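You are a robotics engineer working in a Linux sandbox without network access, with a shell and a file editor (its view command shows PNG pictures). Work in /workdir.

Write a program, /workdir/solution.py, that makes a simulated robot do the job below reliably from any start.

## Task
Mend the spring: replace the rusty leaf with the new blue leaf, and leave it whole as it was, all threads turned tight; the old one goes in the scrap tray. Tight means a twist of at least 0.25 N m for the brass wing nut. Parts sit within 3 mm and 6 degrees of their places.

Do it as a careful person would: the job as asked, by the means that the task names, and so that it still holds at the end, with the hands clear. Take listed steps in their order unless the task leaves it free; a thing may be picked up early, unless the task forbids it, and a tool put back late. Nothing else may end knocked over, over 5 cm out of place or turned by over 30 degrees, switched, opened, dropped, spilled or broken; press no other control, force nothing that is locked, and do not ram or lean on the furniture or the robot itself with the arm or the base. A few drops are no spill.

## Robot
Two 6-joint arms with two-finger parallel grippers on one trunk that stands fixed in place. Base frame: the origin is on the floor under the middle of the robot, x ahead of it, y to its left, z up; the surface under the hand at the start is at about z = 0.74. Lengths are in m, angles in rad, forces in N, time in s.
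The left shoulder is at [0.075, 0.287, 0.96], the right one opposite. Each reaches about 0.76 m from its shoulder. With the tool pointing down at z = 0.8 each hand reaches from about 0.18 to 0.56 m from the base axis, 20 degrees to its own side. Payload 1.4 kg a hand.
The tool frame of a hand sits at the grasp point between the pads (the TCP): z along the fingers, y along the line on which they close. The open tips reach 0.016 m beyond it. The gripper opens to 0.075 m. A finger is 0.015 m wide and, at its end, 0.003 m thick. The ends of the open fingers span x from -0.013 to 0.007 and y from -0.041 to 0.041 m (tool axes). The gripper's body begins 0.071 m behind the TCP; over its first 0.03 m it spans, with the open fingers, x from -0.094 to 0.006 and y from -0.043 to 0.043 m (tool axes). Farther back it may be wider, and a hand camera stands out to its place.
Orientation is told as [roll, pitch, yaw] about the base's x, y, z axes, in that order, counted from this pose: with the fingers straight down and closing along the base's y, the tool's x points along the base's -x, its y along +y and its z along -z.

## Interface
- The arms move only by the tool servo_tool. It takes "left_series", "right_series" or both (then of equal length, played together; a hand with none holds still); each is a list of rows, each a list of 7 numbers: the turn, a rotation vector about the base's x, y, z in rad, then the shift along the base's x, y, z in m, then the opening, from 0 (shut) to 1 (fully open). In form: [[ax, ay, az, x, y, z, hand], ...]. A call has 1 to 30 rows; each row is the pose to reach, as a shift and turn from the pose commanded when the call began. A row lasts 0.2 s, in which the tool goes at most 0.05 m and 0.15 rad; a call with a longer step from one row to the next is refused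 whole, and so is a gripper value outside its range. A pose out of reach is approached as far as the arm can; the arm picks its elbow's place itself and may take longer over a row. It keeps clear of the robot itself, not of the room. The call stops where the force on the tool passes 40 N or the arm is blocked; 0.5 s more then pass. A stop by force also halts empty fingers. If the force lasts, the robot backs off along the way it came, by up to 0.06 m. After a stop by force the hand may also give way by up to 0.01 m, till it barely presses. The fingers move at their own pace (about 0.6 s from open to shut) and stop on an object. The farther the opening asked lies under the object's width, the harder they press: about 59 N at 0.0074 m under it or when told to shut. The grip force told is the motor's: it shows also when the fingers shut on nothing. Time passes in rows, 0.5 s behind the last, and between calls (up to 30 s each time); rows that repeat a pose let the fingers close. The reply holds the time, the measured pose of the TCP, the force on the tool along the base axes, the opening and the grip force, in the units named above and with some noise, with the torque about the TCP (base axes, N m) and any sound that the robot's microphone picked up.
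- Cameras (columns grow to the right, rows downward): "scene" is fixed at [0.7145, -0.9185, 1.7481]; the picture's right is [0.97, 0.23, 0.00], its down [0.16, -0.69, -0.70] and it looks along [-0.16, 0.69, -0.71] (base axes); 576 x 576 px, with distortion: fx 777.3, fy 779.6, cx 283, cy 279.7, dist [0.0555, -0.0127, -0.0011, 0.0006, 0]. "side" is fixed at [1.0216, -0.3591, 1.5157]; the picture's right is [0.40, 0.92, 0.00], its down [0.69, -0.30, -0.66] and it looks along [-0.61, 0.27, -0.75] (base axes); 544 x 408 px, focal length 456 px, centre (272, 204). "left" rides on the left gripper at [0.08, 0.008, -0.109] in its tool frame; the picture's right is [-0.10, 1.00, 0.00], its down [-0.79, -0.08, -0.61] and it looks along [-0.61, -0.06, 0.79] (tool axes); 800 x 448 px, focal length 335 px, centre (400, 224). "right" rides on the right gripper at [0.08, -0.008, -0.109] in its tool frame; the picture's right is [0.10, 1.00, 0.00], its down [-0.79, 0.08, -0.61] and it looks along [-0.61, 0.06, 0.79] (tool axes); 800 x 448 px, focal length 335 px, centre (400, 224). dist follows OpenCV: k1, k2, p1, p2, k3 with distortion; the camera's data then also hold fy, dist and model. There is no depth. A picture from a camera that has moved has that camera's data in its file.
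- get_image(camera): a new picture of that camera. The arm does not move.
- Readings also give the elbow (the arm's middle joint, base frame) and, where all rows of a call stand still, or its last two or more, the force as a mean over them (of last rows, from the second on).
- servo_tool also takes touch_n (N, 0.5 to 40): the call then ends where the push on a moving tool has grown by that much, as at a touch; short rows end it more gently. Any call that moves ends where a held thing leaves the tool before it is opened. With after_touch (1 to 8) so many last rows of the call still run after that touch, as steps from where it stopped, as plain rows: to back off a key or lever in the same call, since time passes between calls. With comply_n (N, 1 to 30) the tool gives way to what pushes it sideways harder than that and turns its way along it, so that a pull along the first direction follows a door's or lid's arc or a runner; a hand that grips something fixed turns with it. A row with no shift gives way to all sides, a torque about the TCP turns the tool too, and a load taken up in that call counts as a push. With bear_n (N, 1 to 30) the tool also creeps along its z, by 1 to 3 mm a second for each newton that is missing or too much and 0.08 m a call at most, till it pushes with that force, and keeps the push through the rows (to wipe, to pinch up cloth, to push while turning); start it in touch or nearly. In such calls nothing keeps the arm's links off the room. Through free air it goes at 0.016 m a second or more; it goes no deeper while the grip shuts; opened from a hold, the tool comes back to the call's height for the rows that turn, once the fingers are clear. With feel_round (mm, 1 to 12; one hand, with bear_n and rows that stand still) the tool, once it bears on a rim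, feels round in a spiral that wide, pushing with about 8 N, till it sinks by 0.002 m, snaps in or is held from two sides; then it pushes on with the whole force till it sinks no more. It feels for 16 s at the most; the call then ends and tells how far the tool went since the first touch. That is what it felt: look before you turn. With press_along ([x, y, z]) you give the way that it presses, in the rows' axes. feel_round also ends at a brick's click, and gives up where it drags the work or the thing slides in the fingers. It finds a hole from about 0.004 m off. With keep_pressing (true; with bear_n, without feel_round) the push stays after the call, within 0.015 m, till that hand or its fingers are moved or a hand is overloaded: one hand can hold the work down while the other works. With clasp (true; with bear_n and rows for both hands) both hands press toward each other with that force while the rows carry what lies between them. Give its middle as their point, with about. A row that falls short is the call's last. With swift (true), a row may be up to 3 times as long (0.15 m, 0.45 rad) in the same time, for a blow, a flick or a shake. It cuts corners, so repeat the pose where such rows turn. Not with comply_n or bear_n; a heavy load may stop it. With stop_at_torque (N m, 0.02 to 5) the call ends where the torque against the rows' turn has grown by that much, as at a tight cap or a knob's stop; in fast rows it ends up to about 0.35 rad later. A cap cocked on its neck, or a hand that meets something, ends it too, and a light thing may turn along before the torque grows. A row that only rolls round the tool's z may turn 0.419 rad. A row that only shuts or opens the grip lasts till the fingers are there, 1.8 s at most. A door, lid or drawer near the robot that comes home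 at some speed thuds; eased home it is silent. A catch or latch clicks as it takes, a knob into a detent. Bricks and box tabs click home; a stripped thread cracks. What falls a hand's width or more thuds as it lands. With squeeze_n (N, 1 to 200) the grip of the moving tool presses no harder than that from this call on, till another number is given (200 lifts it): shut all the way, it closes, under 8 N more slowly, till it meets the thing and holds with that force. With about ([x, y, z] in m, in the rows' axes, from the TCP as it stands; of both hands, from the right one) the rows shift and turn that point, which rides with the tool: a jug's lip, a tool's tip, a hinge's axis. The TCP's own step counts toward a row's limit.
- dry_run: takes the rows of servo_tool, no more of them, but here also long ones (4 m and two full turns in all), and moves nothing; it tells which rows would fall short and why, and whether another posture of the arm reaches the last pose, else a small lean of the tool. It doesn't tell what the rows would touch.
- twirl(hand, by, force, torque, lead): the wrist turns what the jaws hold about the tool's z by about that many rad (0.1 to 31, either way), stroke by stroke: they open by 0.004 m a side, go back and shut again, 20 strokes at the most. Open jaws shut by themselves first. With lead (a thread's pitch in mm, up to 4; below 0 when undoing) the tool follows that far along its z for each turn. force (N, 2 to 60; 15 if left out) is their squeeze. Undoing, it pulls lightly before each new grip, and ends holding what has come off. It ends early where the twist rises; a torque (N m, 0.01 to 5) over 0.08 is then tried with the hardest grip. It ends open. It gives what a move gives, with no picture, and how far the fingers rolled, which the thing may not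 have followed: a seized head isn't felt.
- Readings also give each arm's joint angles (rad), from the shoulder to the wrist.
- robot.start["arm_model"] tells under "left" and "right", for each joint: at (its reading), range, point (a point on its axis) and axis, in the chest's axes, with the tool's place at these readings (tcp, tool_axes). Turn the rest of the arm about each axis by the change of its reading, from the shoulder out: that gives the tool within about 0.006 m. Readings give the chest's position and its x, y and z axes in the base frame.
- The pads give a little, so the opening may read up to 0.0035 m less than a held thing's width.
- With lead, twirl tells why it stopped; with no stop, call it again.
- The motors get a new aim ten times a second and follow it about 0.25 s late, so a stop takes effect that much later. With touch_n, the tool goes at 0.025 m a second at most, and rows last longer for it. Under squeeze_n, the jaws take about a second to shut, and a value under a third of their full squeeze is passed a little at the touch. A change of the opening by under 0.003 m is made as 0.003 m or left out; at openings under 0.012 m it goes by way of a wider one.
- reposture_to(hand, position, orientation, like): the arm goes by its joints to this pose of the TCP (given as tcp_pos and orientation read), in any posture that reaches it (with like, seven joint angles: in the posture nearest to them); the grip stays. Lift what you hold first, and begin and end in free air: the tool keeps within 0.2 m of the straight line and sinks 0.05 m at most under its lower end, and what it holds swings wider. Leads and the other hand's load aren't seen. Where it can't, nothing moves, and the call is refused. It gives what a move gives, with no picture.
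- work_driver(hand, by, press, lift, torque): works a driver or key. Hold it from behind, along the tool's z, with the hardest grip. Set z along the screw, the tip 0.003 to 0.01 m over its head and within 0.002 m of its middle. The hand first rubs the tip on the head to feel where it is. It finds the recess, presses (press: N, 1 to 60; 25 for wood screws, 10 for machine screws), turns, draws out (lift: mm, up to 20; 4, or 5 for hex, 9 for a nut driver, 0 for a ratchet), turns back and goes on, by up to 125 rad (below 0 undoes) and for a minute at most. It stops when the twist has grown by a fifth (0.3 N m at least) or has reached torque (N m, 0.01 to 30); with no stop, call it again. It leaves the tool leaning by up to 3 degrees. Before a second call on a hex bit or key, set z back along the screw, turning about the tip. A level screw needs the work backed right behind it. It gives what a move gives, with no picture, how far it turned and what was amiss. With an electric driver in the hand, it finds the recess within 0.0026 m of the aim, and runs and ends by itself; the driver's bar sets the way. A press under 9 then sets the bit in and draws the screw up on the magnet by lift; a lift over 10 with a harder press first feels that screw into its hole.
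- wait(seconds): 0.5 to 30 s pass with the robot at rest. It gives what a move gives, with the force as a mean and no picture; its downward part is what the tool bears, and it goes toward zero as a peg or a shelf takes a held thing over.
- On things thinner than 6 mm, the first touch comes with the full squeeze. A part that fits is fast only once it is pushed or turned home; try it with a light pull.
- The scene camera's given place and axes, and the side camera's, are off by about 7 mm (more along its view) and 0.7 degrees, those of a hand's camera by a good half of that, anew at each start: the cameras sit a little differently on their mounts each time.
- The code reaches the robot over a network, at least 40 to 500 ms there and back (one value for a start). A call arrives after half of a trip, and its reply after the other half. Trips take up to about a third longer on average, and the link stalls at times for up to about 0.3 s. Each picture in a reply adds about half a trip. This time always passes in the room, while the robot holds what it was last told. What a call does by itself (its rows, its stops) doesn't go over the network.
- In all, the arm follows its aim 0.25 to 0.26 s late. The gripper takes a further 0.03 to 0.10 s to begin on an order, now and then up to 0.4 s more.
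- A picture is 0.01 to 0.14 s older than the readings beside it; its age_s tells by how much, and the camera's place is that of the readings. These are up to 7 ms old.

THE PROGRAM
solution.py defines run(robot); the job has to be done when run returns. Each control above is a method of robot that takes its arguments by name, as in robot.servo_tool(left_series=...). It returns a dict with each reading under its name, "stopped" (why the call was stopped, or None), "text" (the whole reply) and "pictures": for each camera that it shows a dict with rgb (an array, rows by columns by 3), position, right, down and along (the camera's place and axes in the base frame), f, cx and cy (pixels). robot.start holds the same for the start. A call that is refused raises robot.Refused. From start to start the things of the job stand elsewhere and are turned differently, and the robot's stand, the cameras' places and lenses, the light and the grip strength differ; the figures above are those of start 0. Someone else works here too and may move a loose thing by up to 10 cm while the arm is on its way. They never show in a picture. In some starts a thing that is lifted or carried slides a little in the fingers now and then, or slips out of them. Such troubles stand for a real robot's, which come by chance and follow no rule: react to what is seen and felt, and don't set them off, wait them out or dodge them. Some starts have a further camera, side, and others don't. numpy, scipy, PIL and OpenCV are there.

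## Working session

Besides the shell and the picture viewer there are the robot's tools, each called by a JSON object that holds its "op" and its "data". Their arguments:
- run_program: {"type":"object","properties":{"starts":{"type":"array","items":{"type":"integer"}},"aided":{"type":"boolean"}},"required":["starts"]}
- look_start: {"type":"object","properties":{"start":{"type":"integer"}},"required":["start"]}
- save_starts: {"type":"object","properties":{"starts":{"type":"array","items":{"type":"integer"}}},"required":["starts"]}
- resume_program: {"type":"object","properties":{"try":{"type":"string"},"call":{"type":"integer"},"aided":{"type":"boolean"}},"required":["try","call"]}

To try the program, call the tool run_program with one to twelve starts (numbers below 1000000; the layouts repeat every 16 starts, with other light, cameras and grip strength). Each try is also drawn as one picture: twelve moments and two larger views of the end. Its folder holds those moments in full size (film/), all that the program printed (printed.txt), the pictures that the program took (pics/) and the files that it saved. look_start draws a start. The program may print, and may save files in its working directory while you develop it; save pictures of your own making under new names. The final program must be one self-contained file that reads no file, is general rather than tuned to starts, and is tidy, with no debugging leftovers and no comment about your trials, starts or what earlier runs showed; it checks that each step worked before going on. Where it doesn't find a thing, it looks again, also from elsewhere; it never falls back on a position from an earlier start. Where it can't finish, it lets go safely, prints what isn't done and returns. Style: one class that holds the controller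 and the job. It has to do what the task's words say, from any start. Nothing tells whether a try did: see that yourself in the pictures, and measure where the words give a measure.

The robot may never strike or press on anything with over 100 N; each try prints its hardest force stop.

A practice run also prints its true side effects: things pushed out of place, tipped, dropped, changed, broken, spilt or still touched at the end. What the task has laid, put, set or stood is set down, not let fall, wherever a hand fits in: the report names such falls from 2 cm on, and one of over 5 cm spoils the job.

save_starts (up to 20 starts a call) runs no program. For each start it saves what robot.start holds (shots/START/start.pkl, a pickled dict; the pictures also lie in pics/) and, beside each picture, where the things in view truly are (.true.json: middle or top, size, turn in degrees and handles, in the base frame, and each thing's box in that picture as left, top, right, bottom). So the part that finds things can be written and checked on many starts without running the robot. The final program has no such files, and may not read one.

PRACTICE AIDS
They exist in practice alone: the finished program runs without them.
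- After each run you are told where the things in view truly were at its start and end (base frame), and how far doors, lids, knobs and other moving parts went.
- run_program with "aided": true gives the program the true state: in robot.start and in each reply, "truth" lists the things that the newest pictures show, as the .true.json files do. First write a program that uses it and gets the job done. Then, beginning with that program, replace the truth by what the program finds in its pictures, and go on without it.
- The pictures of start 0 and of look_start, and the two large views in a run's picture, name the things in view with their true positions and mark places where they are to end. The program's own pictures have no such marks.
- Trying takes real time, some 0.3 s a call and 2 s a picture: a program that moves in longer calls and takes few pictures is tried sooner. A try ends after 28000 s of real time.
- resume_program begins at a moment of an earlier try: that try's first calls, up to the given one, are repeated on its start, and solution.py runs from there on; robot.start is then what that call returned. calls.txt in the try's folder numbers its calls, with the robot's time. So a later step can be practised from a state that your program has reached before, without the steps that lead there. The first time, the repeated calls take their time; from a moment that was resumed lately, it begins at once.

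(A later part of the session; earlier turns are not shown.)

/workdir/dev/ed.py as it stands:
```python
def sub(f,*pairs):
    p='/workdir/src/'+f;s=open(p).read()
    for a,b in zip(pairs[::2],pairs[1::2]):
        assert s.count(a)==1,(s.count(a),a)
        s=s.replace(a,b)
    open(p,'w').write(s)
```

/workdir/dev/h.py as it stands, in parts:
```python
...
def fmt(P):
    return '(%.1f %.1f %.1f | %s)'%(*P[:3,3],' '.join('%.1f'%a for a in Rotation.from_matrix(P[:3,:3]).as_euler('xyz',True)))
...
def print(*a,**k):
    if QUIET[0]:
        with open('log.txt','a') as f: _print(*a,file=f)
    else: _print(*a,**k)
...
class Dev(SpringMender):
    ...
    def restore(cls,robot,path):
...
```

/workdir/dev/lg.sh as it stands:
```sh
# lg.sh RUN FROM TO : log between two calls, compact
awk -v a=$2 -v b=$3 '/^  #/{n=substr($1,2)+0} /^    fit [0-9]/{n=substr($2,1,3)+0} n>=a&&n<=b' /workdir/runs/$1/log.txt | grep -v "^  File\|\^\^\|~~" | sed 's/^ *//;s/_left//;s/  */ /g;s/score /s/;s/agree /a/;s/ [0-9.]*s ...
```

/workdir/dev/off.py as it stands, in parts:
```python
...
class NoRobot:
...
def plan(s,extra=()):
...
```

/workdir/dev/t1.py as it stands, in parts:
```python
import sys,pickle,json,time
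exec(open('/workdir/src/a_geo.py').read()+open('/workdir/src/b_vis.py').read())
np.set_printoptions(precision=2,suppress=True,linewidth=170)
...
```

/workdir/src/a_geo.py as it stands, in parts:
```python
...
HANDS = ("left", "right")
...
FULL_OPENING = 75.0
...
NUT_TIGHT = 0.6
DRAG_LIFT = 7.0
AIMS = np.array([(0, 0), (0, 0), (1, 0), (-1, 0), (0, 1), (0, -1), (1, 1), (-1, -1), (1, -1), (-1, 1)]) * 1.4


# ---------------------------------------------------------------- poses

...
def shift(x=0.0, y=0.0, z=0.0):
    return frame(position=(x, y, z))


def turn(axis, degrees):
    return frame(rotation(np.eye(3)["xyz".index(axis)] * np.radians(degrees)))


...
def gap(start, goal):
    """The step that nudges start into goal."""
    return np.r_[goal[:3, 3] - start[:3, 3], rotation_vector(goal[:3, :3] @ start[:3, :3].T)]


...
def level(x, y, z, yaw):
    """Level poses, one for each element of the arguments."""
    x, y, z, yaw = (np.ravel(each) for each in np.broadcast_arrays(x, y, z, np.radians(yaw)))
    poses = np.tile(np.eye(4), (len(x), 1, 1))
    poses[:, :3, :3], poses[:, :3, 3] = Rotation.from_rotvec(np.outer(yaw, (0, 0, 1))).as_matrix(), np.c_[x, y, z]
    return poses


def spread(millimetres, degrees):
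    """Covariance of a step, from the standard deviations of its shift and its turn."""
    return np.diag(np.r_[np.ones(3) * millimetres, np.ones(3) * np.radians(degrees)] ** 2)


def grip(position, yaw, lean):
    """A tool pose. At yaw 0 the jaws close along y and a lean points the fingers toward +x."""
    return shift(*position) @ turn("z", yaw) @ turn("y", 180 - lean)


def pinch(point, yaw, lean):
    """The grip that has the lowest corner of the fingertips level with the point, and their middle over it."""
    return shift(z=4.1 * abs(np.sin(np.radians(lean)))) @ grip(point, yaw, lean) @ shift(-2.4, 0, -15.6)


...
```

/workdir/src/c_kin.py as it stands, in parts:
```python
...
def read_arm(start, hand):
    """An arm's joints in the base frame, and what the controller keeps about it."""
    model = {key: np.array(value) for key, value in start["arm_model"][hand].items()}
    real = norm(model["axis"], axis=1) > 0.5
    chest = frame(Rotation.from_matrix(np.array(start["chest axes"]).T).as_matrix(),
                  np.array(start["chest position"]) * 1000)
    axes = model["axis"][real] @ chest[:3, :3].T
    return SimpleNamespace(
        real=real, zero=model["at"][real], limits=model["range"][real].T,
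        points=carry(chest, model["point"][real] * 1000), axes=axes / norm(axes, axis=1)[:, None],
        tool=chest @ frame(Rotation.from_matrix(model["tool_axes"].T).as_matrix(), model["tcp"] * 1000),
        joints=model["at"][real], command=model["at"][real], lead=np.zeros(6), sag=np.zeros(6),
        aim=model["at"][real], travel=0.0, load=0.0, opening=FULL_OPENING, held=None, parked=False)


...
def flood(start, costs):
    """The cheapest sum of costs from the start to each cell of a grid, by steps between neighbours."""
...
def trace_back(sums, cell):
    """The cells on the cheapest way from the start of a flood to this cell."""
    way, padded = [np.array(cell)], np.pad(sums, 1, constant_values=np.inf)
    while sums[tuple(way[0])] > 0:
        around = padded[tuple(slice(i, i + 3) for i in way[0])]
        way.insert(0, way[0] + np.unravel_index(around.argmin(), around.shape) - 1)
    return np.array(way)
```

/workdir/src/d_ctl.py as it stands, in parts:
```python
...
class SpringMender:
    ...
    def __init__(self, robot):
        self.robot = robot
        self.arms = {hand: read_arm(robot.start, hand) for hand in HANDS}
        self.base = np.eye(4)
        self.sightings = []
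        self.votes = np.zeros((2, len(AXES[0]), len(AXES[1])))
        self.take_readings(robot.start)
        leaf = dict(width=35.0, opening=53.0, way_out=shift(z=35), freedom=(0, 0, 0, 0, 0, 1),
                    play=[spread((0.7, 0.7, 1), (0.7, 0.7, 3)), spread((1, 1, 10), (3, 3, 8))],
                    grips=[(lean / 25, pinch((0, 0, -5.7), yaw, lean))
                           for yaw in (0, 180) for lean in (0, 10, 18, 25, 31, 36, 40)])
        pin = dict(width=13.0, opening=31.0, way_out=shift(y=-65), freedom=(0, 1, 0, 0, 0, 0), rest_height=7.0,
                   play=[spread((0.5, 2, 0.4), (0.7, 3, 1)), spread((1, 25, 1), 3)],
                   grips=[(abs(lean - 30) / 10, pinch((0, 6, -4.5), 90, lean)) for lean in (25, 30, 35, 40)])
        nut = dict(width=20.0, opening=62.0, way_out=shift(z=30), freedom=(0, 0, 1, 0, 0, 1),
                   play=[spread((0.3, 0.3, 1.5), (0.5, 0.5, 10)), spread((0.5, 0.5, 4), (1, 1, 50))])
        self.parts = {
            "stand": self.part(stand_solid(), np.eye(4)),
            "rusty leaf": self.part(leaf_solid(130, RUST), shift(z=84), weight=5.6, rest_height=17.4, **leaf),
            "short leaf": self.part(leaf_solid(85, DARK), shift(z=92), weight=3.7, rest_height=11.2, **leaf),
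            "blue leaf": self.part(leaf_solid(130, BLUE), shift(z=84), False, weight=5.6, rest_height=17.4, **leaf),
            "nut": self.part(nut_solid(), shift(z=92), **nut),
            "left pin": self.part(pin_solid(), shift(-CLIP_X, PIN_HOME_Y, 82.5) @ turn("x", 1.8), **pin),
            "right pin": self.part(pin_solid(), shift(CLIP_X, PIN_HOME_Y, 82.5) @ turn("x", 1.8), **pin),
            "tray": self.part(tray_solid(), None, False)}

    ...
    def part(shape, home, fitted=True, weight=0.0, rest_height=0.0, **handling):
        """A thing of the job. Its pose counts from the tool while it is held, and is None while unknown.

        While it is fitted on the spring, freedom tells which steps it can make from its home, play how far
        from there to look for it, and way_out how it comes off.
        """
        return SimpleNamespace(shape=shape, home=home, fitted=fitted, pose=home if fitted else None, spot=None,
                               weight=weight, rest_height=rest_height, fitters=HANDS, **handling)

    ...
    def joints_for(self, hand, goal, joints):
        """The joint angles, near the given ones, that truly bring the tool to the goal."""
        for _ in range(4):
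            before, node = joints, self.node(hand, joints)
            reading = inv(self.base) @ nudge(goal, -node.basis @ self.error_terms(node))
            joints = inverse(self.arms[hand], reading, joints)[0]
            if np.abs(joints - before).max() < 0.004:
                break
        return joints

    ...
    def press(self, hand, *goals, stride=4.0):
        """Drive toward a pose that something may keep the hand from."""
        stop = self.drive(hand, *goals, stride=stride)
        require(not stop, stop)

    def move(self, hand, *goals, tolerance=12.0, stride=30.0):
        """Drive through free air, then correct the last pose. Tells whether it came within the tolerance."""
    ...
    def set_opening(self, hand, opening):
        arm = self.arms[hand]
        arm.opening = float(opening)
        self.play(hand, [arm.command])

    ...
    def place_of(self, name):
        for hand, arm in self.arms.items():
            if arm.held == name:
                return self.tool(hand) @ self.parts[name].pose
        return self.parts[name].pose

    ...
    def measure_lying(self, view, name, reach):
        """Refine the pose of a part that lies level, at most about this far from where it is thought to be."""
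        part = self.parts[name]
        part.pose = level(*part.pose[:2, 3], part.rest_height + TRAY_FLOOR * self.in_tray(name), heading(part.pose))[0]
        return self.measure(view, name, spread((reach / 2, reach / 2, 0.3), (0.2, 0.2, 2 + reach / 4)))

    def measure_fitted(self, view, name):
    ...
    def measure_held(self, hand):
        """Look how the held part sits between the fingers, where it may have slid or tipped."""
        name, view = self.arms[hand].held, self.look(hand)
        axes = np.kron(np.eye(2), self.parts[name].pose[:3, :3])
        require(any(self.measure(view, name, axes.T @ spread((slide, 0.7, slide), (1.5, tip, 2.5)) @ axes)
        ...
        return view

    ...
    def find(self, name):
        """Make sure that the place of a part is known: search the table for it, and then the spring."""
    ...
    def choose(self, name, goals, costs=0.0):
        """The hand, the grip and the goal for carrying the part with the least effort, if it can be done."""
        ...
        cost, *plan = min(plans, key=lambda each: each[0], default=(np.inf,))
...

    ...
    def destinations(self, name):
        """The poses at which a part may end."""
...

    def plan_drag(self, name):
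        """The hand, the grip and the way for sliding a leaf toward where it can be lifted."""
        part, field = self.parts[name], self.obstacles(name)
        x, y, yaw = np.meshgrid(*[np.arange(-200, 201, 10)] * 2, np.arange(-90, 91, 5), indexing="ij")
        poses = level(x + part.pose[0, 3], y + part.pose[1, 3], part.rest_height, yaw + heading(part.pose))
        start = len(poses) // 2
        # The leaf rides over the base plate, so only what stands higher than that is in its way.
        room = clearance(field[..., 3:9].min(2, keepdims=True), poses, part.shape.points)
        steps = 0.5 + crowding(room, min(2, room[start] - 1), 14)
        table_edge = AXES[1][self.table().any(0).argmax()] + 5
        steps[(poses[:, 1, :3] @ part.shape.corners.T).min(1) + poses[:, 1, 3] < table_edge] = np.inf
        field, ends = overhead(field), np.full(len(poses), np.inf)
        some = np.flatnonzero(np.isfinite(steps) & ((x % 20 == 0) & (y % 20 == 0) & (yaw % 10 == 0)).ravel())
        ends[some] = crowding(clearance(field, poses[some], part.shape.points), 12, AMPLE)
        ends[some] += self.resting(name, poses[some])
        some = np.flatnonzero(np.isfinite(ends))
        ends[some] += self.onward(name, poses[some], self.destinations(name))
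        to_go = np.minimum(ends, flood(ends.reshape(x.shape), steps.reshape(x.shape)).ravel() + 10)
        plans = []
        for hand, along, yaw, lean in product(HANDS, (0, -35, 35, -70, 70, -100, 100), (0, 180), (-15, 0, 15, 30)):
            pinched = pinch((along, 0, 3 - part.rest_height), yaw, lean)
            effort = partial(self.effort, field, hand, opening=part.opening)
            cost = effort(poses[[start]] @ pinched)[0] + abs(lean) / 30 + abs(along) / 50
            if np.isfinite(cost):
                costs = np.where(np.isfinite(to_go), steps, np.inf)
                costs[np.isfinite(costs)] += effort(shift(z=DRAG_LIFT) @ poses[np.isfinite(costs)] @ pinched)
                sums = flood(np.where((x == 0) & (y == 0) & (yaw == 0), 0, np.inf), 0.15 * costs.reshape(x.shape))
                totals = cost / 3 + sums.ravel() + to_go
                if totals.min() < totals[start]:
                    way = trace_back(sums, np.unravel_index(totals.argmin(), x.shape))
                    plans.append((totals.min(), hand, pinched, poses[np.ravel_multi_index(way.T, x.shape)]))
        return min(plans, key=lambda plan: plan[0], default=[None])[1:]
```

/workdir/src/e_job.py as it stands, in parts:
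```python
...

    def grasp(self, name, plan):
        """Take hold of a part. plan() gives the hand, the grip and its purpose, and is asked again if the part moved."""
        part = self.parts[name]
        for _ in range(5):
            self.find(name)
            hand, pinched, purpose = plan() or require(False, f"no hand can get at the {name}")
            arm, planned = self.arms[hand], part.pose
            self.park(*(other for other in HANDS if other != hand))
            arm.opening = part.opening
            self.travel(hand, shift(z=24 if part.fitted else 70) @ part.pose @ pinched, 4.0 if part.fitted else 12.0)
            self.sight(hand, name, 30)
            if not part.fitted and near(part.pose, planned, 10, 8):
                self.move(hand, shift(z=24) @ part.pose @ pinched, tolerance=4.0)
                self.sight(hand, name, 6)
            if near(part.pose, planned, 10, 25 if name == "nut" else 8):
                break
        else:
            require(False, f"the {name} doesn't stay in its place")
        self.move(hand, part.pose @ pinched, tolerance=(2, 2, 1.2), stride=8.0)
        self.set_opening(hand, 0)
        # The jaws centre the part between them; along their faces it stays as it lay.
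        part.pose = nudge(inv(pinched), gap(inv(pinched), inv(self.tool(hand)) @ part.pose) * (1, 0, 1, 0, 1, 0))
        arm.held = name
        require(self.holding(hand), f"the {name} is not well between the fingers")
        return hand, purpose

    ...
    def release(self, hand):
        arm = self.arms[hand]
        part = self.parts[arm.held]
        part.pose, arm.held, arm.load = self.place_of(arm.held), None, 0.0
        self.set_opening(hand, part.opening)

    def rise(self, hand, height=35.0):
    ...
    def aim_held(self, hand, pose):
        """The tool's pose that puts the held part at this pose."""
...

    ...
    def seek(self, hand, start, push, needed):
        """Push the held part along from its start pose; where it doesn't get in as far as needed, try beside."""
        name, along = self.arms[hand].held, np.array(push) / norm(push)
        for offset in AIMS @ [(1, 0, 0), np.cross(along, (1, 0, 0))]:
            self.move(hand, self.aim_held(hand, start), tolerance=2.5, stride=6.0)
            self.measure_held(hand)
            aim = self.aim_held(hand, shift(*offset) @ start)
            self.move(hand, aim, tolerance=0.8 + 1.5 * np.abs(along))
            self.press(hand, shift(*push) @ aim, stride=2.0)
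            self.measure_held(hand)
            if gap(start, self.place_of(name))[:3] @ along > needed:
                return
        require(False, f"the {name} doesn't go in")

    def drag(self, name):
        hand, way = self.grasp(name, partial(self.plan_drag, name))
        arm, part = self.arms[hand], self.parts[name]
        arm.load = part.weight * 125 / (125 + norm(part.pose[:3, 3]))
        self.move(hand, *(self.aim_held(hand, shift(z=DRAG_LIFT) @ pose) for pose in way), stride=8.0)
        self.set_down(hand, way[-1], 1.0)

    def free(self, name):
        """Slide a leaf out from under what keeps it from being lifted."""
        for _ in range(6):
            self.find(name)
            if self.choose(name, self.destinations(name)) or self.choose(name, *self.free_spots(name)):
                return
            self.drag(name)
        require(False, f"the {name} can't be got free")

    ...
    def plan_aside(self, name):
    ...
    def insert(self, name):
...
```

```bash
cd /workdir; python3 - <<'E'
import sys;sys.path.insert(0,'dev')
from ed import sub
sub('a_geo.py','''DRAG_LIFT = 7.0
AIMS = np.array([(0, 0), (0, 0), (1, 0), (-1, 0), (0, 1), (0, -1), (1, 1), (-1, -1), (1, -1), (-1, 1)]) * 1.4
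''','''DRAG_LIFT = 7.0
DRAG_PLAY = 10.0
AIMS = np.array([(0, 0), (0, 0), (1, 0), (-1, 0), (0, 1), (0, -1)]) * 1.5
SPIRAL = np.array([(k / 12 * np.cos(k * np.pi / 6), k / 12 * np.sin(k * np.pi / 6)) for k in range(37)])
''',
'''def pinch(point, yaw, lean):
    """The grip that has the lowest corner of the fingertips level with the point, and their middle over it."""
    return shift(z=4.1 * abs(np.sin(np.radians(lean)))) @ grip(point, yaw, lean) @ shift(-2.4, 0, -15.6)
''','''def pinch(point, yaw, lean, tilt=0.0):
    """The grip that has the lowest corner of the fingertips level with the point, and their middle over it."""
    tips = grip((0, 0, 4.1 * abs(np.sin(np.radians(lean)))), 0, lean) @ shift(-2.4, 0, -15.6)
    return shift(*point) @ turn("z", yaw) @ turn("x", tilt) @ tips
''')
sub('c_kin.py','opening=FULL_OPENING, held=None,','opening=FULL_OPENING, let_go=FULL_OPENING, held=None,')
sub('d_ctl.py',
'''                    grips=[(lean / 25, pinch((0, 0, -5.7), yaw, lean))
''','''                    handles=list(product([(x, 0) for x in (0, -35, 35, -65, 65, -100, 100)], (0, 180))),
                    grips=[(lean / 25, pinch((0, 0, -5.7), yaw, lean))
''',
'''                   play=[spread((0.5, 2, 0.4), (0.7, 3, 1)), spread((1, 25, 1), 3)],
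''','''                   play=[spread((0.5, 2, 0.4), (0.7, 3, 1)), spread((1, 25, 1), 3)],
                   handles=[((0, 9), 90), ((0, 9), -90)],
''',
'''                   play=[spread((0.3, 0.3, 1.5), (0.5, 0.5, 10)), spread((0.5, 0.5, 4), (1, 1, 50))])
''','''                   play=[spread((0.3, 0.3, 1.5), (0.5, 0.5, 10)), spread((0.5, 0.5, 4), (1, 1, 50))],
                   handles=[((0, 0), yaw) for yaw in (-20, 0, 20, 160, 180, 200)])
''',
'''        from there to look for it, and way_out how it comes off.
''','''        from there to look for it, and way_out how it comes off. It is carried by one of its grips, which
        come with a cost, and dragged by one of its handles.
''',
'''    def plan_drag(self, name):
        """The hand, the grip and the way for sliding a leaf toward where it can be lifted."""
''','''    def drag_grips(self, name, field):
        """Cost, hand and grip for each way to pinch a lying part; the hand tilts away from what stands close by."""
        part, tilts = self.parts[name], np.array([0, -5, 5, -9, 9, -13, 13])
        opening = part.width + DRAG_PLAY
        heights = np.maximum(3, opening / 2 * np.abs(np.sin(np.radians(tilts)))) - part.rest_height
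        for hand, (point, yaw), lean in product(HANDS, part.handles, (-15, 0, 15, 30, 40)):
            grips = np.array([pinch((*point, height), yaw, lean, tilt) for tilt, height in zip(tilts, heights)])
            costs = self.effort(field, hand, part.pose @ grips, opening) + np.abs(tilts) / 3
            if np.isfinite(costs.min()) and norm(point) < part.shape.corners.max() - 15:
                yield costs.min() + abs(lean) / 30 + norm(point) / 50, hand, grips[costs.argmin()]

    def plan_drag(self, name):
        """The hand, the grip and the way for sliding a part toward where it can be picked up."""
''',
'        # The leaf rides over','        # The part rides over',
'''        for hand, along, yaw, lean in product(HANDS, (0, -35, 35, -70, 70, -100, 100), (0, 180), (-15, 0, 15, 30)):
            pinched = pinch((along, 0, 3 - part.rest_height), yaw, lean)
            effort = partial(self.effort, field, hand, opening=part.opening)
            cost = effort(poses[[start]] @ pinched)[0] + abs(lean) / 30 + abs(along) / 50
            if np.isfinite(cost):
                costs = np.where(np.isfinite(to_go), steps, np.inf)
                costs[np.isfinite(costs)] += effort(shift(z=DRAG_LIFT) @ poses[np.isfinite(costs)] @ pinched)
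                sums = flood(np.where((x == 0) & (y == 0) & (yaw == 0), 0, np.inf), 0.15 * costs.reshape(x.shape))
                totals = cost / 3 + sums.ravel() + to_go
                if totals.min() < totals[start]:
                    way = trace_back(sums, np.unravel_index(totals.argmin(), x.shape))
                    plans.append((totals.min(), hand, pinched, poses[np.ravel_multi_index(way.T, x.shape)]))
''','''        for cost, hand, pinched in sorted(self.drag_grips(name, field), key=lambda each: each[0])[:16]:
            costs = np.where(np.isfinite(to_go), steps, np.inf)
            tools = shift(z=DRAG_LIFT) @ poses[np.isfinite(costs)] @ pinched
            costs[np.isfinite(costs)] += self.effort(field, hand, tools, part.width + DRAG_PLAY)
            sums = flood(np.where((x == 0) & (y == 0) & (yaw == 0), 0, np.inf), 0.15 * costs.reshape(x.shape))
            totals = cost / 3 + sums.ravel() + to_go
            if totals.min() < totals[start]:
                way = trace_back(sums, np.unravel_index(totals.argmin(), x.shape))
                plans.append((totals.min(), hand, pinched, poses[np.ravel_multi_index(way.T, x.shape)]))
''')
sub('d_ctl.py',"norm(point) < part.shape.corners.max() - 15","norm(point) < part.shape.corners.max() - 15")
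sub('e_job.py',
'''    def grasp(self, name, plan):
''','''    def grasp(self, name, plan, opening=None):
''',
'''            arm.opening = part.opening
''','''            arm.opening = arm.let_go = opening or part.opening
''',
'''        self.move(hand, part.pose @ pinched, tolerance=(2, 2, 1.2), stride=8.0)
''','''        if opening:
            self.move(hand, shift(z=20) @ part.pose @ pinched, tolerance=(1.5, 1.5, 3))
        self.move(hand, part.pose @ pinched, tolerance=(2, 2, 1.2), stride=8.0)
''',
'''        self.set_opening(hand, part.opening)
''','''        self.set_opening(hand, arm.let_go)
''',
'''        """Push the held part along from its start pose; where it doesn't get in as far as needed, try beside."""
        name, along = self.arms[hand].held, np.array(push) / norm(push)
        for offset in AIMS @ [(1, 0, 0), np.cross(along, (1, 0, 0))]:
            self.move(hand, self.aim_held(hand, start), tolerance=2.5, stride=6.0)
            self.measure_held(hand)
            aim = self.aim_held(hand, shift(*offset) @ start)
            self.move(hand, aim, tolerance=0.8 + 1.5 * np.abs(along))
            self.press(hand, shift(*push) @ aim, stride=2.0)
            self.measure_held(hand)
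            if gap(start, self.place_of(name))[:3] @ along > needed:
                return
''','''        """Push the held part along from its start pose; where it doesn't get in as far as needed, feel round."""
        name, along = self.arms[hand].held, np.array(push) / norm(push)
        across = np.array([(1, 0, 0), np.cross(along, (1, 0, 0))])

        def inside():
            return gap(start, self.place_of(name))[:3] @ along > needed

        for offset in AIMS @ across:
            self.move(hand, self.aim_held(hand, start), tolerance=2.5, stride=6.0)
            self.measure_held(hand)
            aim = self.aim_held(hand, shift(*offset) @ start)
            self.move(hand, aim, tolerance=0.8 + 1.5 * np.abs(along))
            self.press(hand, shift(*push) @ aim, stride=2.0)
            for circle in np.array_split(SPIRAL @ across, 3):
                if not inside():
                    self.press(hand, *(shift(*(point + push)) @ aim for point in circle))
            self.measure_held(hand)
            if inside():
                return
''',
'''        hand, way = self.grasp(name, partial(self.plan_drag, name))
        arm, part = self.arms[hand], self.parts[name]
''','''        part = self.parts[name]
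        hand, way = self.grasp(name, partial(self.plan_drag, name), part.width + DRAG_PLAY)
        arm = self.arms[hand]
''',
'''        for _ in range(4):
            self.find(name)
            if self.choose(name, self.destinations(name)):''','''        for _ in range(6):
            self.find(name)
            if self.choose(name, self.destinations(name)):''')
E
python3 - <<'E'
import sys;sys.path.insert(0,'/workdir/dev')
from off import *
s=Dev.restore(NoRobot(),'/workdir/runs/024_start4/cp_8.pkl')
s.parts['short leaf'].pose=level(-88.9,-69,11.2,0)[0]
t=time.time();h,g,w=s.plan_drag('short leaf');print(h,fmt(g),fmt(w[-1]),len(w),time.time()-t)
for name,P in (('short leaf',(0,-58,11.2,0)),('short leaf',(100,58,11.2,0)),('left pin',(0,-48,7,90)),('left pin',(0,-48,7,180)),('left pin',(-100,-115,7,0)),('right pin',(100,50,7,-90)),('nut',(0,-52,0,0)),('nut',(50,66,0,90))):
    old=s.parts[name].pose;s.parts[name].pose=level(*P)[0];t=time.time()
    a=s.choose(name,s.destinations(name));b=a or s.plan_aside(name);c=b or s.plan_drag(name)
    print(name,P,'direct' if a else 'aside' if b else 'drag' if c else 'NONE',c and (c[0],fmt(c[1]),fmt(c[2] if b else c[2][-1])),'%.1f'%(time.time()-t))
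    s.parts[name].pose=old
E
```

```text
left (2.4 -1.4 7.3 | 175.0 0.0 180.0) (-48.9 -109.0 11.2 | 0.0 0.0 -10.0) 5 6.76311182975769
short leaf (0, -58, 11.2, 0) drag ('left', '(2.4 -3.5 9.1 | 167.0 0.0 180.0)', '(-40.0 -98.0 11.2 | 0.0 0.0 -10.0)') 7.8
short leaf (100, 58, 11.2, 0) drag ('left', '(-8.2 3.6 9.6 | -163.2 38.8 -169.3)', '(200.0 98.0 11.2 | 0.0 0.0 20.0)') 5.3
left pin (0, -48, 7, 90) NONE [] 1.6
left pin (0, -48, 7, 180) NONE [] 1.6
left pin (-100, -115, 7, 0) drag ('left', '(0.0 2.6 11.5 | 180.0 -15.0 90.0)', '(0.0 -175.0 7.0 | 0.0 0.0 -10.0)') 5.1
right pin (100, 50, 7, -90) NONE [] 1.8
nut (0, -52, 0, 0) drag ('left', '(-0.3 -4.1 19.7 | 166.6 14.6 -163.4)', '(40.0 -112.0 0.0 | 0.0 0.0 -20.0)') 2.9
nut (50, 66, 0, 90) drag ('left', '(-1.6 0.6 19.8 | 180.0 15.0 160.0)', '(-30.0 106.0 0.0 | 0.0 0.0 150.0)') 6.0
```

```bash
cd /workdir; python3 - <<'E'
import sys;sys.path.insert(0,'/workdir/dev')
from off import *
s=Dev.restore(NoRobot(),'/workdir/runs/024_start4/cp_8.pkl')
s.parts['short leaf'].pose=s.parts['short leaf'].home;s.parts['short leaf'].fitted=True
for name,P in (('left pin',(0,-48,7,90)),('left pin',(0,-42,7,180)),('left pin',(-100,-115,7,0)),('left pin',(-100,-50,7,-90)),('right pin',(100,50,7,-90)),('right pin',(100,42,7,0)),('right pin',(100,120,7,180)),('right pin',(0,-220,7,180)),('right pin',(0,-200,7,45))):
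    old=s.parts[name].pose;s.parts[name].pose=level(*P)[0];t=time.time()
    a=s.choose(name,s.destinations(name));b=a or s.plan_aside(name);c=b or s.plan_drag(name)
    print(name,P,'direct' if a else 'aside' if b else 'drag' if c else 'NONE',c and (c[0],fmt(c[1]),fmt(c[2] if b else c[2][-1])),'%.1f'%(time.time()-t))
    s.parts[name].pose=old
cv2.imwrite('view/z.png',plan(s))
E
```

```text
left pin (0, -48, 7, 90) NONE [] 1.7
left pin (0, -42, 7, 180) drag ('left', '(0.0 15.4 11.5 | -180.0 -15.0 -90.0)', '(-80.0 -142.0 7.0 | 0.0 0.0 -130.0)') 4.0
left pin (-100, -115, 7, 0) direct ('left', '(-0.0 1.6 12.4 | -180.0 25.0 -90.0)', '(-108.0 -41.2 82.5 | 1.8 0.0 0.0)') 0.1
left pin (-100, -50, 7, -90) NONE [] 1.8
right pin (100, 50, 7, -90) NONE [] 2.0
right pin (100, 42, 7, 0) drag ('left', '(-1.4 11.4 11.5 | -175.0 0.0 -90.0)', '(60.0 82.0 7.0 | 0.0 0.0 0.0)') 2.4
right pin (100, 120, 7, 180) NONE [] 1.9
right pin (0, -220, 7, 180) direct ('left', '(-0.0 0.3 12.3 | -180.0 30.0 -90.0)', '(108.0 -41.2 82.5 | 1.8 0.0 0.0)') 0.1
right pin (0, -200, 7, 45) direct ('right', '(-0.0 -2.2 11.6 | 180.0 40.0 -90.0)', '(108.0 -41.2 82.5 | 1.8 0.0 0.0)') 0.1
```

{"op": "resume_program", "data": {"try": "022_start4", "call": 209}}

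```text
start 4: the program ran to its end; ended at 1637 s after 486 calls; force stops 0; side effects: none; picture: runs/025_start4/film.png
truly, at the start (base frame, m): long black leaf middle [0.435, 0.223, 0.804], turned -45.0 degrees; blue leaf middle [0.305, 0.289, 0.749], turned -139.0 degrees; short black leaf middle [0.435, 0.223, 0.826], turned -45.0 degrees; red clip pin middle [0.354, 0.294, 0.824], turned -45.0 degrees; red clip pin middle [0.507, 0.142, 0.824], turned -45.0 degrees; brass wing nut middle [0.435, 0.223, 0.844], turned -45.0 degrees; rusty leaf middle [0.435, 0.223, 0.815], turned -45.0 degrees; scrap top [0.53, -0.064, 0.744], turned -45.0 degrees; scrap tray middle [0.53, -0.064, 0.752], turned -45.0 degrees; leaflet middle [0.662, 0.426, 0.873], turned -35.0 degrees
truly, at the end (base frame, m): long black leaf middle [0.435, 0.223, 0.804], turned -45.0 degrees; blue leaf middle [0.435, 0.223, 0.815], turned 135.0 degrees; short black leaf middle [0.434, 0.223, 0.826], turned -45.0 degrees; red clip pin middle [0.343, 0.284, 0.823], turned -42.0 degrees; red clip pin middle [0.567, 0.236, 0.747], turned -120.0 degrees; brass wing nut middle [0.435, 0.223, 0.844], turned 46.0 degrees; rusty leaf middle [0.522, -0.057, 0.753], turned -44.0 degrees; scrap top [0.53, -0.064, 0.744], turned -45.0 degrees; leaflet middle [0.662, 0.426, 0.873], turned -35.0 degrees
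7:#245 [#249 no hand can get at the short leaf] 8:#311 [#376 the nut doesn't go in] 9:#513 [#552 the left pin is not home] [#660 the left pin is not home] [#674 the left pin is not well between the fingers] [#684 the left pin is not well between the fingers] [#691 the left pin is not well between the fingers] t=1637 real=937
```

```bash
cd /workdir; sh dev/lg.sh 025_start4 228 380 | grep -v "^fit.*stand\|^try\|^print\|^raise" | cut -c1-120 | awk 'NR<=400' | grep -v "^fit" | sed 's/ M \[.*\] w/ w/' | head -150
```

```text
#228 t585 l -> (3 -0 107) off [1.7 1.5 12.0 | 0.52 -0.42 0.12] F [4. 1. 3.] w 34.9 
#229 t590 l -> (4 -0 107) off [1.0 1.2 12.1 | 0.53 -0.53 0.13] F [1. 1. 2.] w 34.9 
#230 t594 l -> (5 -0 107) off [-0.0 1.1 12.2 | 0.65 -0.69 0.02] F [-4. -1. 0.] w 34.9 
#231 t598 l -> (6 -0 107) off [-0.5 0.8 12.0 | 0.51 -0.36 0.02] F [-3. -2. -0.] w 34.9 
meas blue leaf True (3.4 1.3 113.5 | -1.4 0.6 -179.8) in hand (2.8 -0.2 5.1 | -179.2 0.4 -0.0)
#233 t600 l -> (3 0 123) off [1.7 0.2 -0.8 | 0.02 -0.31 0.11] F [-1. -1. -5.] w 34.9 
meas blue leaf True (2.2 0.0 116.9 | 0.4 0.2 -180.0) in hand (2.3 -0.0 5.6 | -178.8 0.6 -0.1)
#235 t603 l -> (2 -0 124) off [0.2 -0.3 -2.4 | -0.49 0.13 0.06] F [ 3. 1. -5.] w 34.9 
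#236 t604 l -> (2 -0 124) off [0.1 0.1 -2.1 | -0.09 0.27 -0.10] F [ 3. 1. -6.] w 34.9 
#237 t606 l -> (2 -0 108) off [1.8 0.7 4.5 | 0.27 -0.61 0.03] F [ 2. -0. -3.] w 34.9 
meas blue leaf True (0.8 0.6 106.7 | -1.4 0.6 -179.9) in hand (2.9 -0.1 5.1 | -179.9 0.7 -0.1)
#239 t609 l -> (3 0 95) off [1.0 0.1 6.1 | 0.58 -0.41 0.29] F [-0. -1. -1.] w 34.9 
#240 t611 l -> (3 0 95) off [0.8 0.2 5.9 | 0.18 -0.38 0.04] F [-4. -3. -2.] w 34.9 
#241 t612 l -> (3 0 95) off [0.8 0.4 5.9 | 0.18 -0.49 0.04] F [ 2. -2. 1.] w 34.9 
#242 t614 l -> (3 0 86) off [1.1 0.8 14.3 | 0.32 -0.59 -0.02] F [3. 1. 8.] w 34.9 
#243 open left 53 -> 52.9 f 0
#244 t617 l -> (0 -1 120) off [-0.8 0.2 -0.1 | -0.17 0.12 0.14] F [ 0. -0. -1.] w 52.9 
meas blue leaf True (1.4 0.3 84.9 | 0.1 -0.3 180.0) 
== checkpoint 8 call 245
=== step 8 put on the short leaf
#246 t621 l -> (-12 -109 88) off [-0.4 0.2 2.5 | 0.12 -0.35 -0.02] F [0. 1. 2.] w 52.9 
meas short leaf True (-14.5 -108.8 11.5 | -0.0 0.1 0.1) 
#248 t624 l -> (-12 -109 42) off [-0.5 -0.5 0.1 | -0.23 -0.09 -0.07] F [0. 0. 2.] w 52.9 
meas short leaf False (-14.5 -108.8 11.2 | 0.0 0.0 0.1) 
meas short leaf True (-88.4 -68.8 11.1 | 0.0 0.1 -0.4) 
!! #249 Traceback (most recent call last):
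hand, goal = self.fetch(name)
hand, goal = self.grasp(name, lambda: self.plan_pick(name, self.destinations(name)))
hand, pinched, purpose = plan() or require(False, f"no hand can get at the {name}")
RuntimeError: no hand can get at the short leaf

Trouble: no hand can get at the short leaf
#251 t629 l -> (-13 -109 77) off [-1.0 -0.0 -1.0 | 0.16 0.15 -0.12] F [ 1. 1. -2.] w 52.9 
=== step 8 put on the short leaf
#252 t641 l -> (-86 -70 88) off [-0.2 -0.0 -0.6 | 0.07 -0.25 0.24] F [ 0. -0. 1.] w 44.9 
meas short leaf True (-87.2 -68.0 11.4 | 0.0 -0.2 -0.1) 
#254 t644 l -> (-85 -69 43) off [-2.5 -0.5 -1.5 | -0.12 0.63 -0.02] F [-2. -1. 1.] w 44.9 
meas short leaf True (-87.7 -68.7 11.5 | 0.0 -0.3 -0.4) 
#256 t646 l -> (-85 -70 39) off [-1.5 0.2 -0.3 | -0.08 0.43 0.26] F [-1. -0. 1.] w 44.9 
#257 t648 l -> (-85 -70 19) off [0.4 0.6 0.1 | -0.01 -0.00 -0.31] F [-0. -1. 2.] w 44.9 
#258 open left 0 -> 35.1 f 55
#259 t652 l -> (-46 -111 25) off [0.9 0.7 0.5 | -0.03 -0.39 0.06] F [-3. 0. -3.] w 35.1 
#260 t654 l -> (-46 -111 24) off [0.9 0.7 1.4 | -0.03 -0.39 0.06] F [-3. 0. -3.] w 35.1 
#261 t655 l -> (-46 -111 17) off [0.4 -1.7 2.0 | -0.26 -0.08 0.06] F [-4. -0. 4.] w 35.1 
#262 open left 45 -> 45.1 f 0
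#263 t658 l -> (-46 -112 54) off [-0.9 -0.9 -0.4 | 0.04 0.15 -0.03] F [-1. 0. -2.] w 45.1 
meas short leaf True (-49.7 -109.1 11.2 | -0.0 0.1 -10.2) 
#265 t662 l -> (-47 -110 88) off [1.5 -1.2 2.6 | 0.01 -0.34 0.12] F [-3. -2. 0.] w 53.1 
meas short leaf True (-49.2 -109.1 11.4 | -0.0 0.1 -10.1) 
#267 t664 l -> (-47 -110 42) off [-0.8 0.7 1.7 | -0.10 -0.16 -0.12] F [ 0. -1. 1.] w 53.1 
meas short leaf True (-48.8 -108.8 11.6 | -0.0 0.1 -10.2) 
#269 t668 l -> (-46 -109 18) off [-0.5 0.5 -0.6 | -0.09 -0.22 -0.02] F [-3. -1. 2.] w 53.1 
#270 open left 0 -> 34.8 f 55
#271 t672 l -> (-47 -110 53) off [0.9 -0.1 -0.6 | -0.03 -0.12 0.07] F [ 1. 0. -6.] w 34.8 
#272 t674 l -> (2 -45 135) off [1.4 -0.3 1.1 | 0.37 -0.21 -0.01] F [-1. -1. -2.] w 34.8 
meas short leaf True (0.2 -46.0 131.2 | -0.0 -0.1 -0.2) in hand (2.5 0.2 4.8 | 179.8 -0.2 180.0)
#274 t678 l -> (2 -0 123) off [-0.2 -0.4 -0.4 | 0.03 -0.21 -0.23] F [-4. -2. -4.] w 34.8 
meas short leaf True (0.6 -0.2 116.3 | 0.5 -0.6 -0.1) in hand (2.0 -0.1 5.7 | -179.9 0.1 -180.0)
#276 t681 l -> (2 0 124) off [0.6 0.2 -0.6 | 0.10 0.07 -0.17] F [-2. -2. -3.] w 34.8 
#277 t684 l -> (2 0 108) off [3.1 1.6 10.8 | 0.54 -0.53 -0.16] F [5. 2. 6.] w 34.8 
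#278 t688 l -> (3 0 108) off [2.2 1.3 11.0 | 0.54 -0.64 0.07] F [3. 2. 3.] w 34.8 
#279 t691 l -> (4 0 108) off [2.1 0.6 10.8 | 0.55 -0.75 -0.04] F [-4. -2. 0.] w 34.8 
#280 t695 l -> (5 0 108) off [1.4 0.3 10.8 | 0.36 -0.53 -0.16] F [-1. -1. 1.] w 34.8 
meas short leaf True (4.0 0.9 112.6 | 0.2 -0.6 0.1) in hand (1.8 -0.1 6.0 | 179.8 0.1 -180.0)
#282 t698 l -> (2 0 124) off [0.1 -0.7 -2.3 | -0.41 0.28 0.16] F [-1. -0. -5.] w 34.8 
meas short leaf True (-0.2 -0.3 116.1 | -0.6 0.5 0.2) in hand (2.1 -0.1 5.5 | 179.5 -0.1 -180.0)
#284 t701 l -> (2 0 124) off [1.4 1.3 -1.4 | 0.24 -0.02 0.05] F [ 4. 3. -4.] w 34.8 
#285 t702 l -> (2 0 124) off [0.3 0.6 -1.1 | -0.00 0.14 0.04] F [ 3. 0. -3.] w 34.8 
#286 t705 l -> (2 0 108) off [3.0 1.8 10.7 | 0.56 -0.62 -0.01] F [6. 4. 6.] w 34.8 
#287 t709 l -> (3 0 108) off [1.9 1.3 10.7 | 0.69 -0.78 -0.07] F [-3. -0. 2.] w 34.8 
#288 t713 l -> (4 0 108) off [0.9 1.4 10.8 | 0.86 -0.77 -0.06] F [-5. -3. -0.] w 34.8 
#289 t716 l -> (5 0 108) off [0.0 1.3 10.8 | 0.80 -0.78 -0.18] F [-2. -0. 1.] w 34.8 
meas short leaf True (2.9 1.7 112.6 | 1.6 -1.0 -0.0) in hand (1.9 -0.1 5.8 | -179.7 0.1 -180.0)
#291 t719 l -> (2 0 124) off [-0.3 -0.9 -0.2 | 0.08 -0.02 0.14] F [ 0. -1. -5.] w 34.8 
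meas short leaf True (0.0 -1.4 118.3 | 0.6 0.3 -0.1) in hand (1.9 -0.3 5.5 | -179.1 -0.4 -179.9)
#293 t722 l -> (3 0 124) off [0.6 0.3 1.6 | 0.17 -0.09 -0.02] F [-4. -3. -4.] w 34.8 
#294 t724 l -> (3 0 124) off [0.6 0.1 0.6 | -0.06 -0.10 -0.08] F [-3. -2. -3.] w 34.8 
#295 t726 l -> (3 0 108) off [2.3 1.6 10.5 | 0.21 -0.46 -0.01] F [3. 2. 4.] w 34.8 
#296 t730 l -> (4 0 108) off [1.4 1.3 10.7 | 0.47 -0.72 0.00] F [-1. -1. 1.] w 34.8 
#297 t734 l -> (5 0 108) off [1.1 0.1 10.5 | 0.41 -0.83 -0.11] F [-3. -0. 0.] w 34.8 
#298 t738 l -> (6 0 108) off [0.3 -0.0 10.5 | 0.40 -0.55 -0.11] F [-2. -1. 0.] w 34.8 
meas short leaf True (4.4 1.0 112.4 | -0.0 -0.9 0.2) in hand (1.9 -0.1 5.8 | -179.6 -0.1 -180.0)
#300 t741 l -> (2 0 124) off [0.5 -0.1 -4.2 | -0.14 0.02 0.05] F [ 1. 1. -4.] w 34.8 
#301 t742 l -> (2 0 124) off [-0.3 -0.3 -1.9 | -0.28 0.29 0.16] F [ 0. 0. -6.] w 34.8 
meas short leaf True (-0.5 0.0 116.6 | -0.7 0.3 0.2) in hand (2.0 -0.1 5.6 | 179.9 -0.2 -180.0)
#303 t745 l -> (0 0 124) off [0.8 0.8 0.9 | 0.11 -0.29 -0.04] F [ 4. 2. -3.] w 34.8 
#304 t747 l -> (0 0 124) off [-0.1 0.5 0.3 | 0.20 0.00 0.08] F [ 3. 2. -4.] w 34.8 
#305 t749 l -> (0 0 108) off [0.4 -0.1 2.5 | 0.25 -0.14 -0.15] F [-1. -1. -3.] w 34.8 
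meas short leaf True (-1.2 -0.0 105.1 | -0.2 -0.4 -0.1) in hand (2.2 -0.0 5.2 | 179.4 0.1 -180.0)
#307 t752 l -> (2 -0 103) off [0.8 0.9 2.2 | 0.15 -0.38 0.01] F [ 3. 1. -2.] w 34.8 
#308 t754 l -> (2 -0 94) off [-0.1 -0.2 4.5 | 0.33 0.47 -0.00] F [3. 2. 5.] w 34.8 
#309 open left 53 -> 52.8 f 0
#310 t757 l -> (3 -0 131) off [-0.8 0.0 0.1 | -0.03 0.55 0.08] F [ 2. 2. -1.] w 52.8 
meas short leaf True (0.5 -0.1 92.1 | -0.2 0.2 -0.0) 
== checkpoint 9 call 311
=== step 9 screw the nut tight
#312 t761 l -> (-30 107 89) off [-0.6 0.0 1.2 | 0.01 0.02 0.05] F [2. 0. 2.] w 61.8 
meas nut True (-30.6 107.0 -0.1 | -0.1 0.2 1.1) 
#314 t764 l -> (-32 107 43) off [0.3 -0.4 1.1 | -0.15 -0.12 -0.44] F [-0. -0. 2.] w 61.8 
meas nut True (-29.5 108.2 -0.1 | 0.0 0.2 -0.3) 
#316 t767 l -> (-31 108 19) off [-1.2 -1.3 0.5 | -0.46 0.50 0.17] F [ 0. -2. 3.] w 61.8 
#317 open left 0 -> 19.8 f 55
#318 t771 l -> (-30 112 54) off [-1.5 -2.4 -3.1 | -0.50 0.23 -0.10] F [-0. -1. -3.] w 19.8 
#319 t777 l -> (1 -1 145) off [-0.3 -0.4 -0.2 | 0.15 0.24 -0.09] F [ 2. 2. -0.] w 19.8 
#320 t778 l -> (1 -1 130) off [0.6 0.2 3.2 | 0.49 -0.33 -0.05] F [-0. 0. 0.] w 19.8 
#321 t780 l -> (1 -1 130) off [-1.6 -1.0 -2.3 | -0.20 0.46 0.07] F [-2. -2. -1.] w 19.8 
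#322 t781 l -> (1 -1 130) off [-1.1 -0.8 -2.0 | -0.26 0.27 -0.02] F [-2. -2. -1.] w 19.8 
meas nut True (-0.3 -1.6 109.8 | 0.3 -0.8 125.6) in hand (3.8 -0.1 17.6 | -179.8 -14.3 179.4)
#324 t784 l -> (0 -1 128) off [-0.0 0.2 0.2 | 0.00 0.08 0.27] F [-1. -2. -1.] w 19.8 
#325 t787 l -> (0 -1 113) off [1.7 1.0 8.8 | 0.34 -0.57 -0.10] F [-3. -1. 5.] w 19.8 
#326 t791 l -> (1 -1 113) off [0.9 1.0 8.9 | 0.31 -0.52 -0.31] F [-2. -0. 5.] w 19.8 
#327 t795 l -> (2 -1 113) off [0.3 0.5 9.1 | 0.27 -0.76 -0.24] F [-3. -0. 3.] w 19.8 
#328 t799 l -> (3 -1 113) off [-0.0 -0.2 9.1 | 0.20 -0.75 -0.46] F [-3. -2. 5.] w 19.8 
meas nut True (2.7 1.0 104.1 | -0.4 0.0 124.9) in hand (3.3 -0.1 18.1 | -179.5 -14.0 179.2)
#330 t802 l -> (1 -1 129) off [-1.1 -0.3 -3.7 | -0.20 0.37 -0.08] F [-0. -0. -2.] w 19.8 
#331 t803 l -> (1 -1 129) off [0.6 0.6 -0.5 | -0.13 0.09 -0.04] F [ 1. 1. -2.] w 19.8 
meas nut True (1.5 -0.8 110.1 | 0.6 3.0 124.8) in hand (4.2 0.1 17.0 | -179.1 -17.0 179.3)
#333 t806 l -> (0 -1 128) off [1.2 0.7 0.3 | 0.17 -0.07 0.14] F [ 1. 0. -2.] w 19.8 
#334 t808 l -> (0 -1 128) off [1.0 0.9 0.3 | 0.17 -0.07 0.14] F [ 3. 2. -0.] w 19.8 
#335 t810 l -> (0 -1 128) off [-0.7 -0.4 -0.1 | 0.14 -0.03 -0.12] F [3. 2. 0.] w 19.8 
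#336 t811 l -> (0 -1 128) off [-0.6 -0.4 -0.1 | 0.14 -0.03 -0.01] F [ 1. 1. -1.] w 19.8 
#337 t814 l -> (0 -1 113) off [1.5 1.4 9.5 | 0.40 -0.66 0.09] F [2. 2. 7.] w 19.8 
#338 t818 l -> (1 -1 113) off [1.3 0.7 9.5 | 0.31 -0.52 -0.15] F [-3. -2. 5.] w 19.8 
#339 t822 l -> (2 -1 113) off [0.4 0.7 9.6 | 0.41 -0.65 -0.42] F [-2. -1. 3.] w 19.8 
#340 t825 l -> (3 -1 113) off [-0.3 0.7 9.5 | 0.19 -0.54 -0.47] F [-2. -1. 4.] w 19.8 
meas nut True (3.5 0.5 105.5 | -1.4 -0.4 124.7) in hand (4.6 -0.1 16.4 | -179.8 -16.3 179.3)
#342 t828 l -> (0 -0 127) off [-0.2 -0.7 -0.2 | 0.06 -0.05 0.01] F [-3. -1. -1.] w 19.8 
meas nut True (1.0 -1.9 110.0 | 0.4 0.9 124.9) in hand (4.7 -0.0 16.3 | -179.4 -17.2 179.2)
#344 t831 l -> (2 -0 127) off [-0.1 -0.3 0.3 | -0.12 0.06 -0.25] F [-2. -1. -0.] w 19.8 
#345 t834 l -> (2 -0 112) off [0.9 1.0 10.0 | 0.22 -0.37 -0.16] F [-0. -0. 6.] w 19.8 
#346 t838 l -> (3 -0 112) off [0.5 0.3 9.9 | 0.22 -0.37 -0.27] F [-3. -1. 5.] w 19.8 
#347 t842 l -> (4 -0 112) off [-0.2 0.2 9.9 | 0.32 -0.23 -0.37] F [-3. -2. 4.] w 19.8 
#348 t845 l -> (5 -0 112) off [-1.2 0.2 10.0 | 0.35 -0.34 -0.57] F [-3. -2. 5.] w 19.8 
meas nut True (3.4 -0.2 106.0 | -1.0 -0.3 124.3) in hand (5.2 -0.0 15.5 | -180.0 -17.0 179.6)
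#350 t848 l -> (-0 0 127) off [-0.4 -0.2 -0.8 | 0.00 0.19 -0.09] F [-2. -2. -1.] w 19.8 
meas nut True (1.1 -2.1 110.0 | 0.2 3.2 124.8) in hand (6.1 0.0 14.5 | -179.9 -20.2 179.6)
#352 t851 l -> (-2 1 126) off [-0.3 0.3 1.0 | -0.21 -0.01 0.09] F [1. 0. 1.] w 19.8 
#353 t854 l -> (-2 1 111) off [1.7 1.6 11.8 | 0.27 -0.60 0.04] F [2. 1. 8.] w 19.8 
#354 t858 l -> (-1 1 111) off [0.7 1.6 11.9 | 0.59 -0.63 -0.09] F [-4. -2. 5.] w 19.8 
#355 t862 l -> (0 1 111) off [-0.3 2.0 12.0 | 0.59 -0.70 -0.33] F [-2. -1. 6.] w 19.8 
#356 t866 l -> (1 1 111) off [-0.6 1.1 12.2 | 0.76 -0.64 -0.52] F [-3. -1. 4.] w 19.8 
meas nut True (-0.1 2.9 106.5 | -1.2 -3.1 124.6) in hand (5.1 -0.0 15.6 | 179.7 -17.4 179.8)
#358 t869 l -> (-0 0 127) off [0.1 -0.3 -1.1 | -0.25 -0.29 0.05] F [-1. -1. -1.] w 19.8 
meas nut True (1.9 -2.3 109.7 | 0.3 3.2 125.2) in hand (6.0 0.0 14.6 | -179.8 -20.2 179.6)
#360 t872 l -> (-0 -1 126) off [0.7 -0.4 0.6 | -0.19 0.06 -0.21] F [ 0. 1. -2.] w 19.8 
#361 t874 l -> (-0 -1 126) off [0.9 0.0 0.4 | -0.16 0.01 0.12] F [ 0. 0. -1.] w 19.8 
#362 t875 l -> (-0 -1 126) off [-0.2 0.7 -1.2 | 0.14 0.11 0.05] F [ 3. 2. -0.] w 19.8 
#363 t878 l -> (-0 -1 111) off [0.3 0.7 9.1 | 0.45 -0.34 0.03] F [3. 2. 7.] w 19.8 
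#364 t882 l -> (1 -1 111) off [-0.6 0.9 9.0 | 0.45 -0.34 -0.08] F [-3. -1. 4.] w 19.8 
#365 t886 l -> (2 -1 111) off [-1.2 0.5 9.2 | 0.35 -0.21 -0.26] F [-1. 0. 3.] w 19.8 
```

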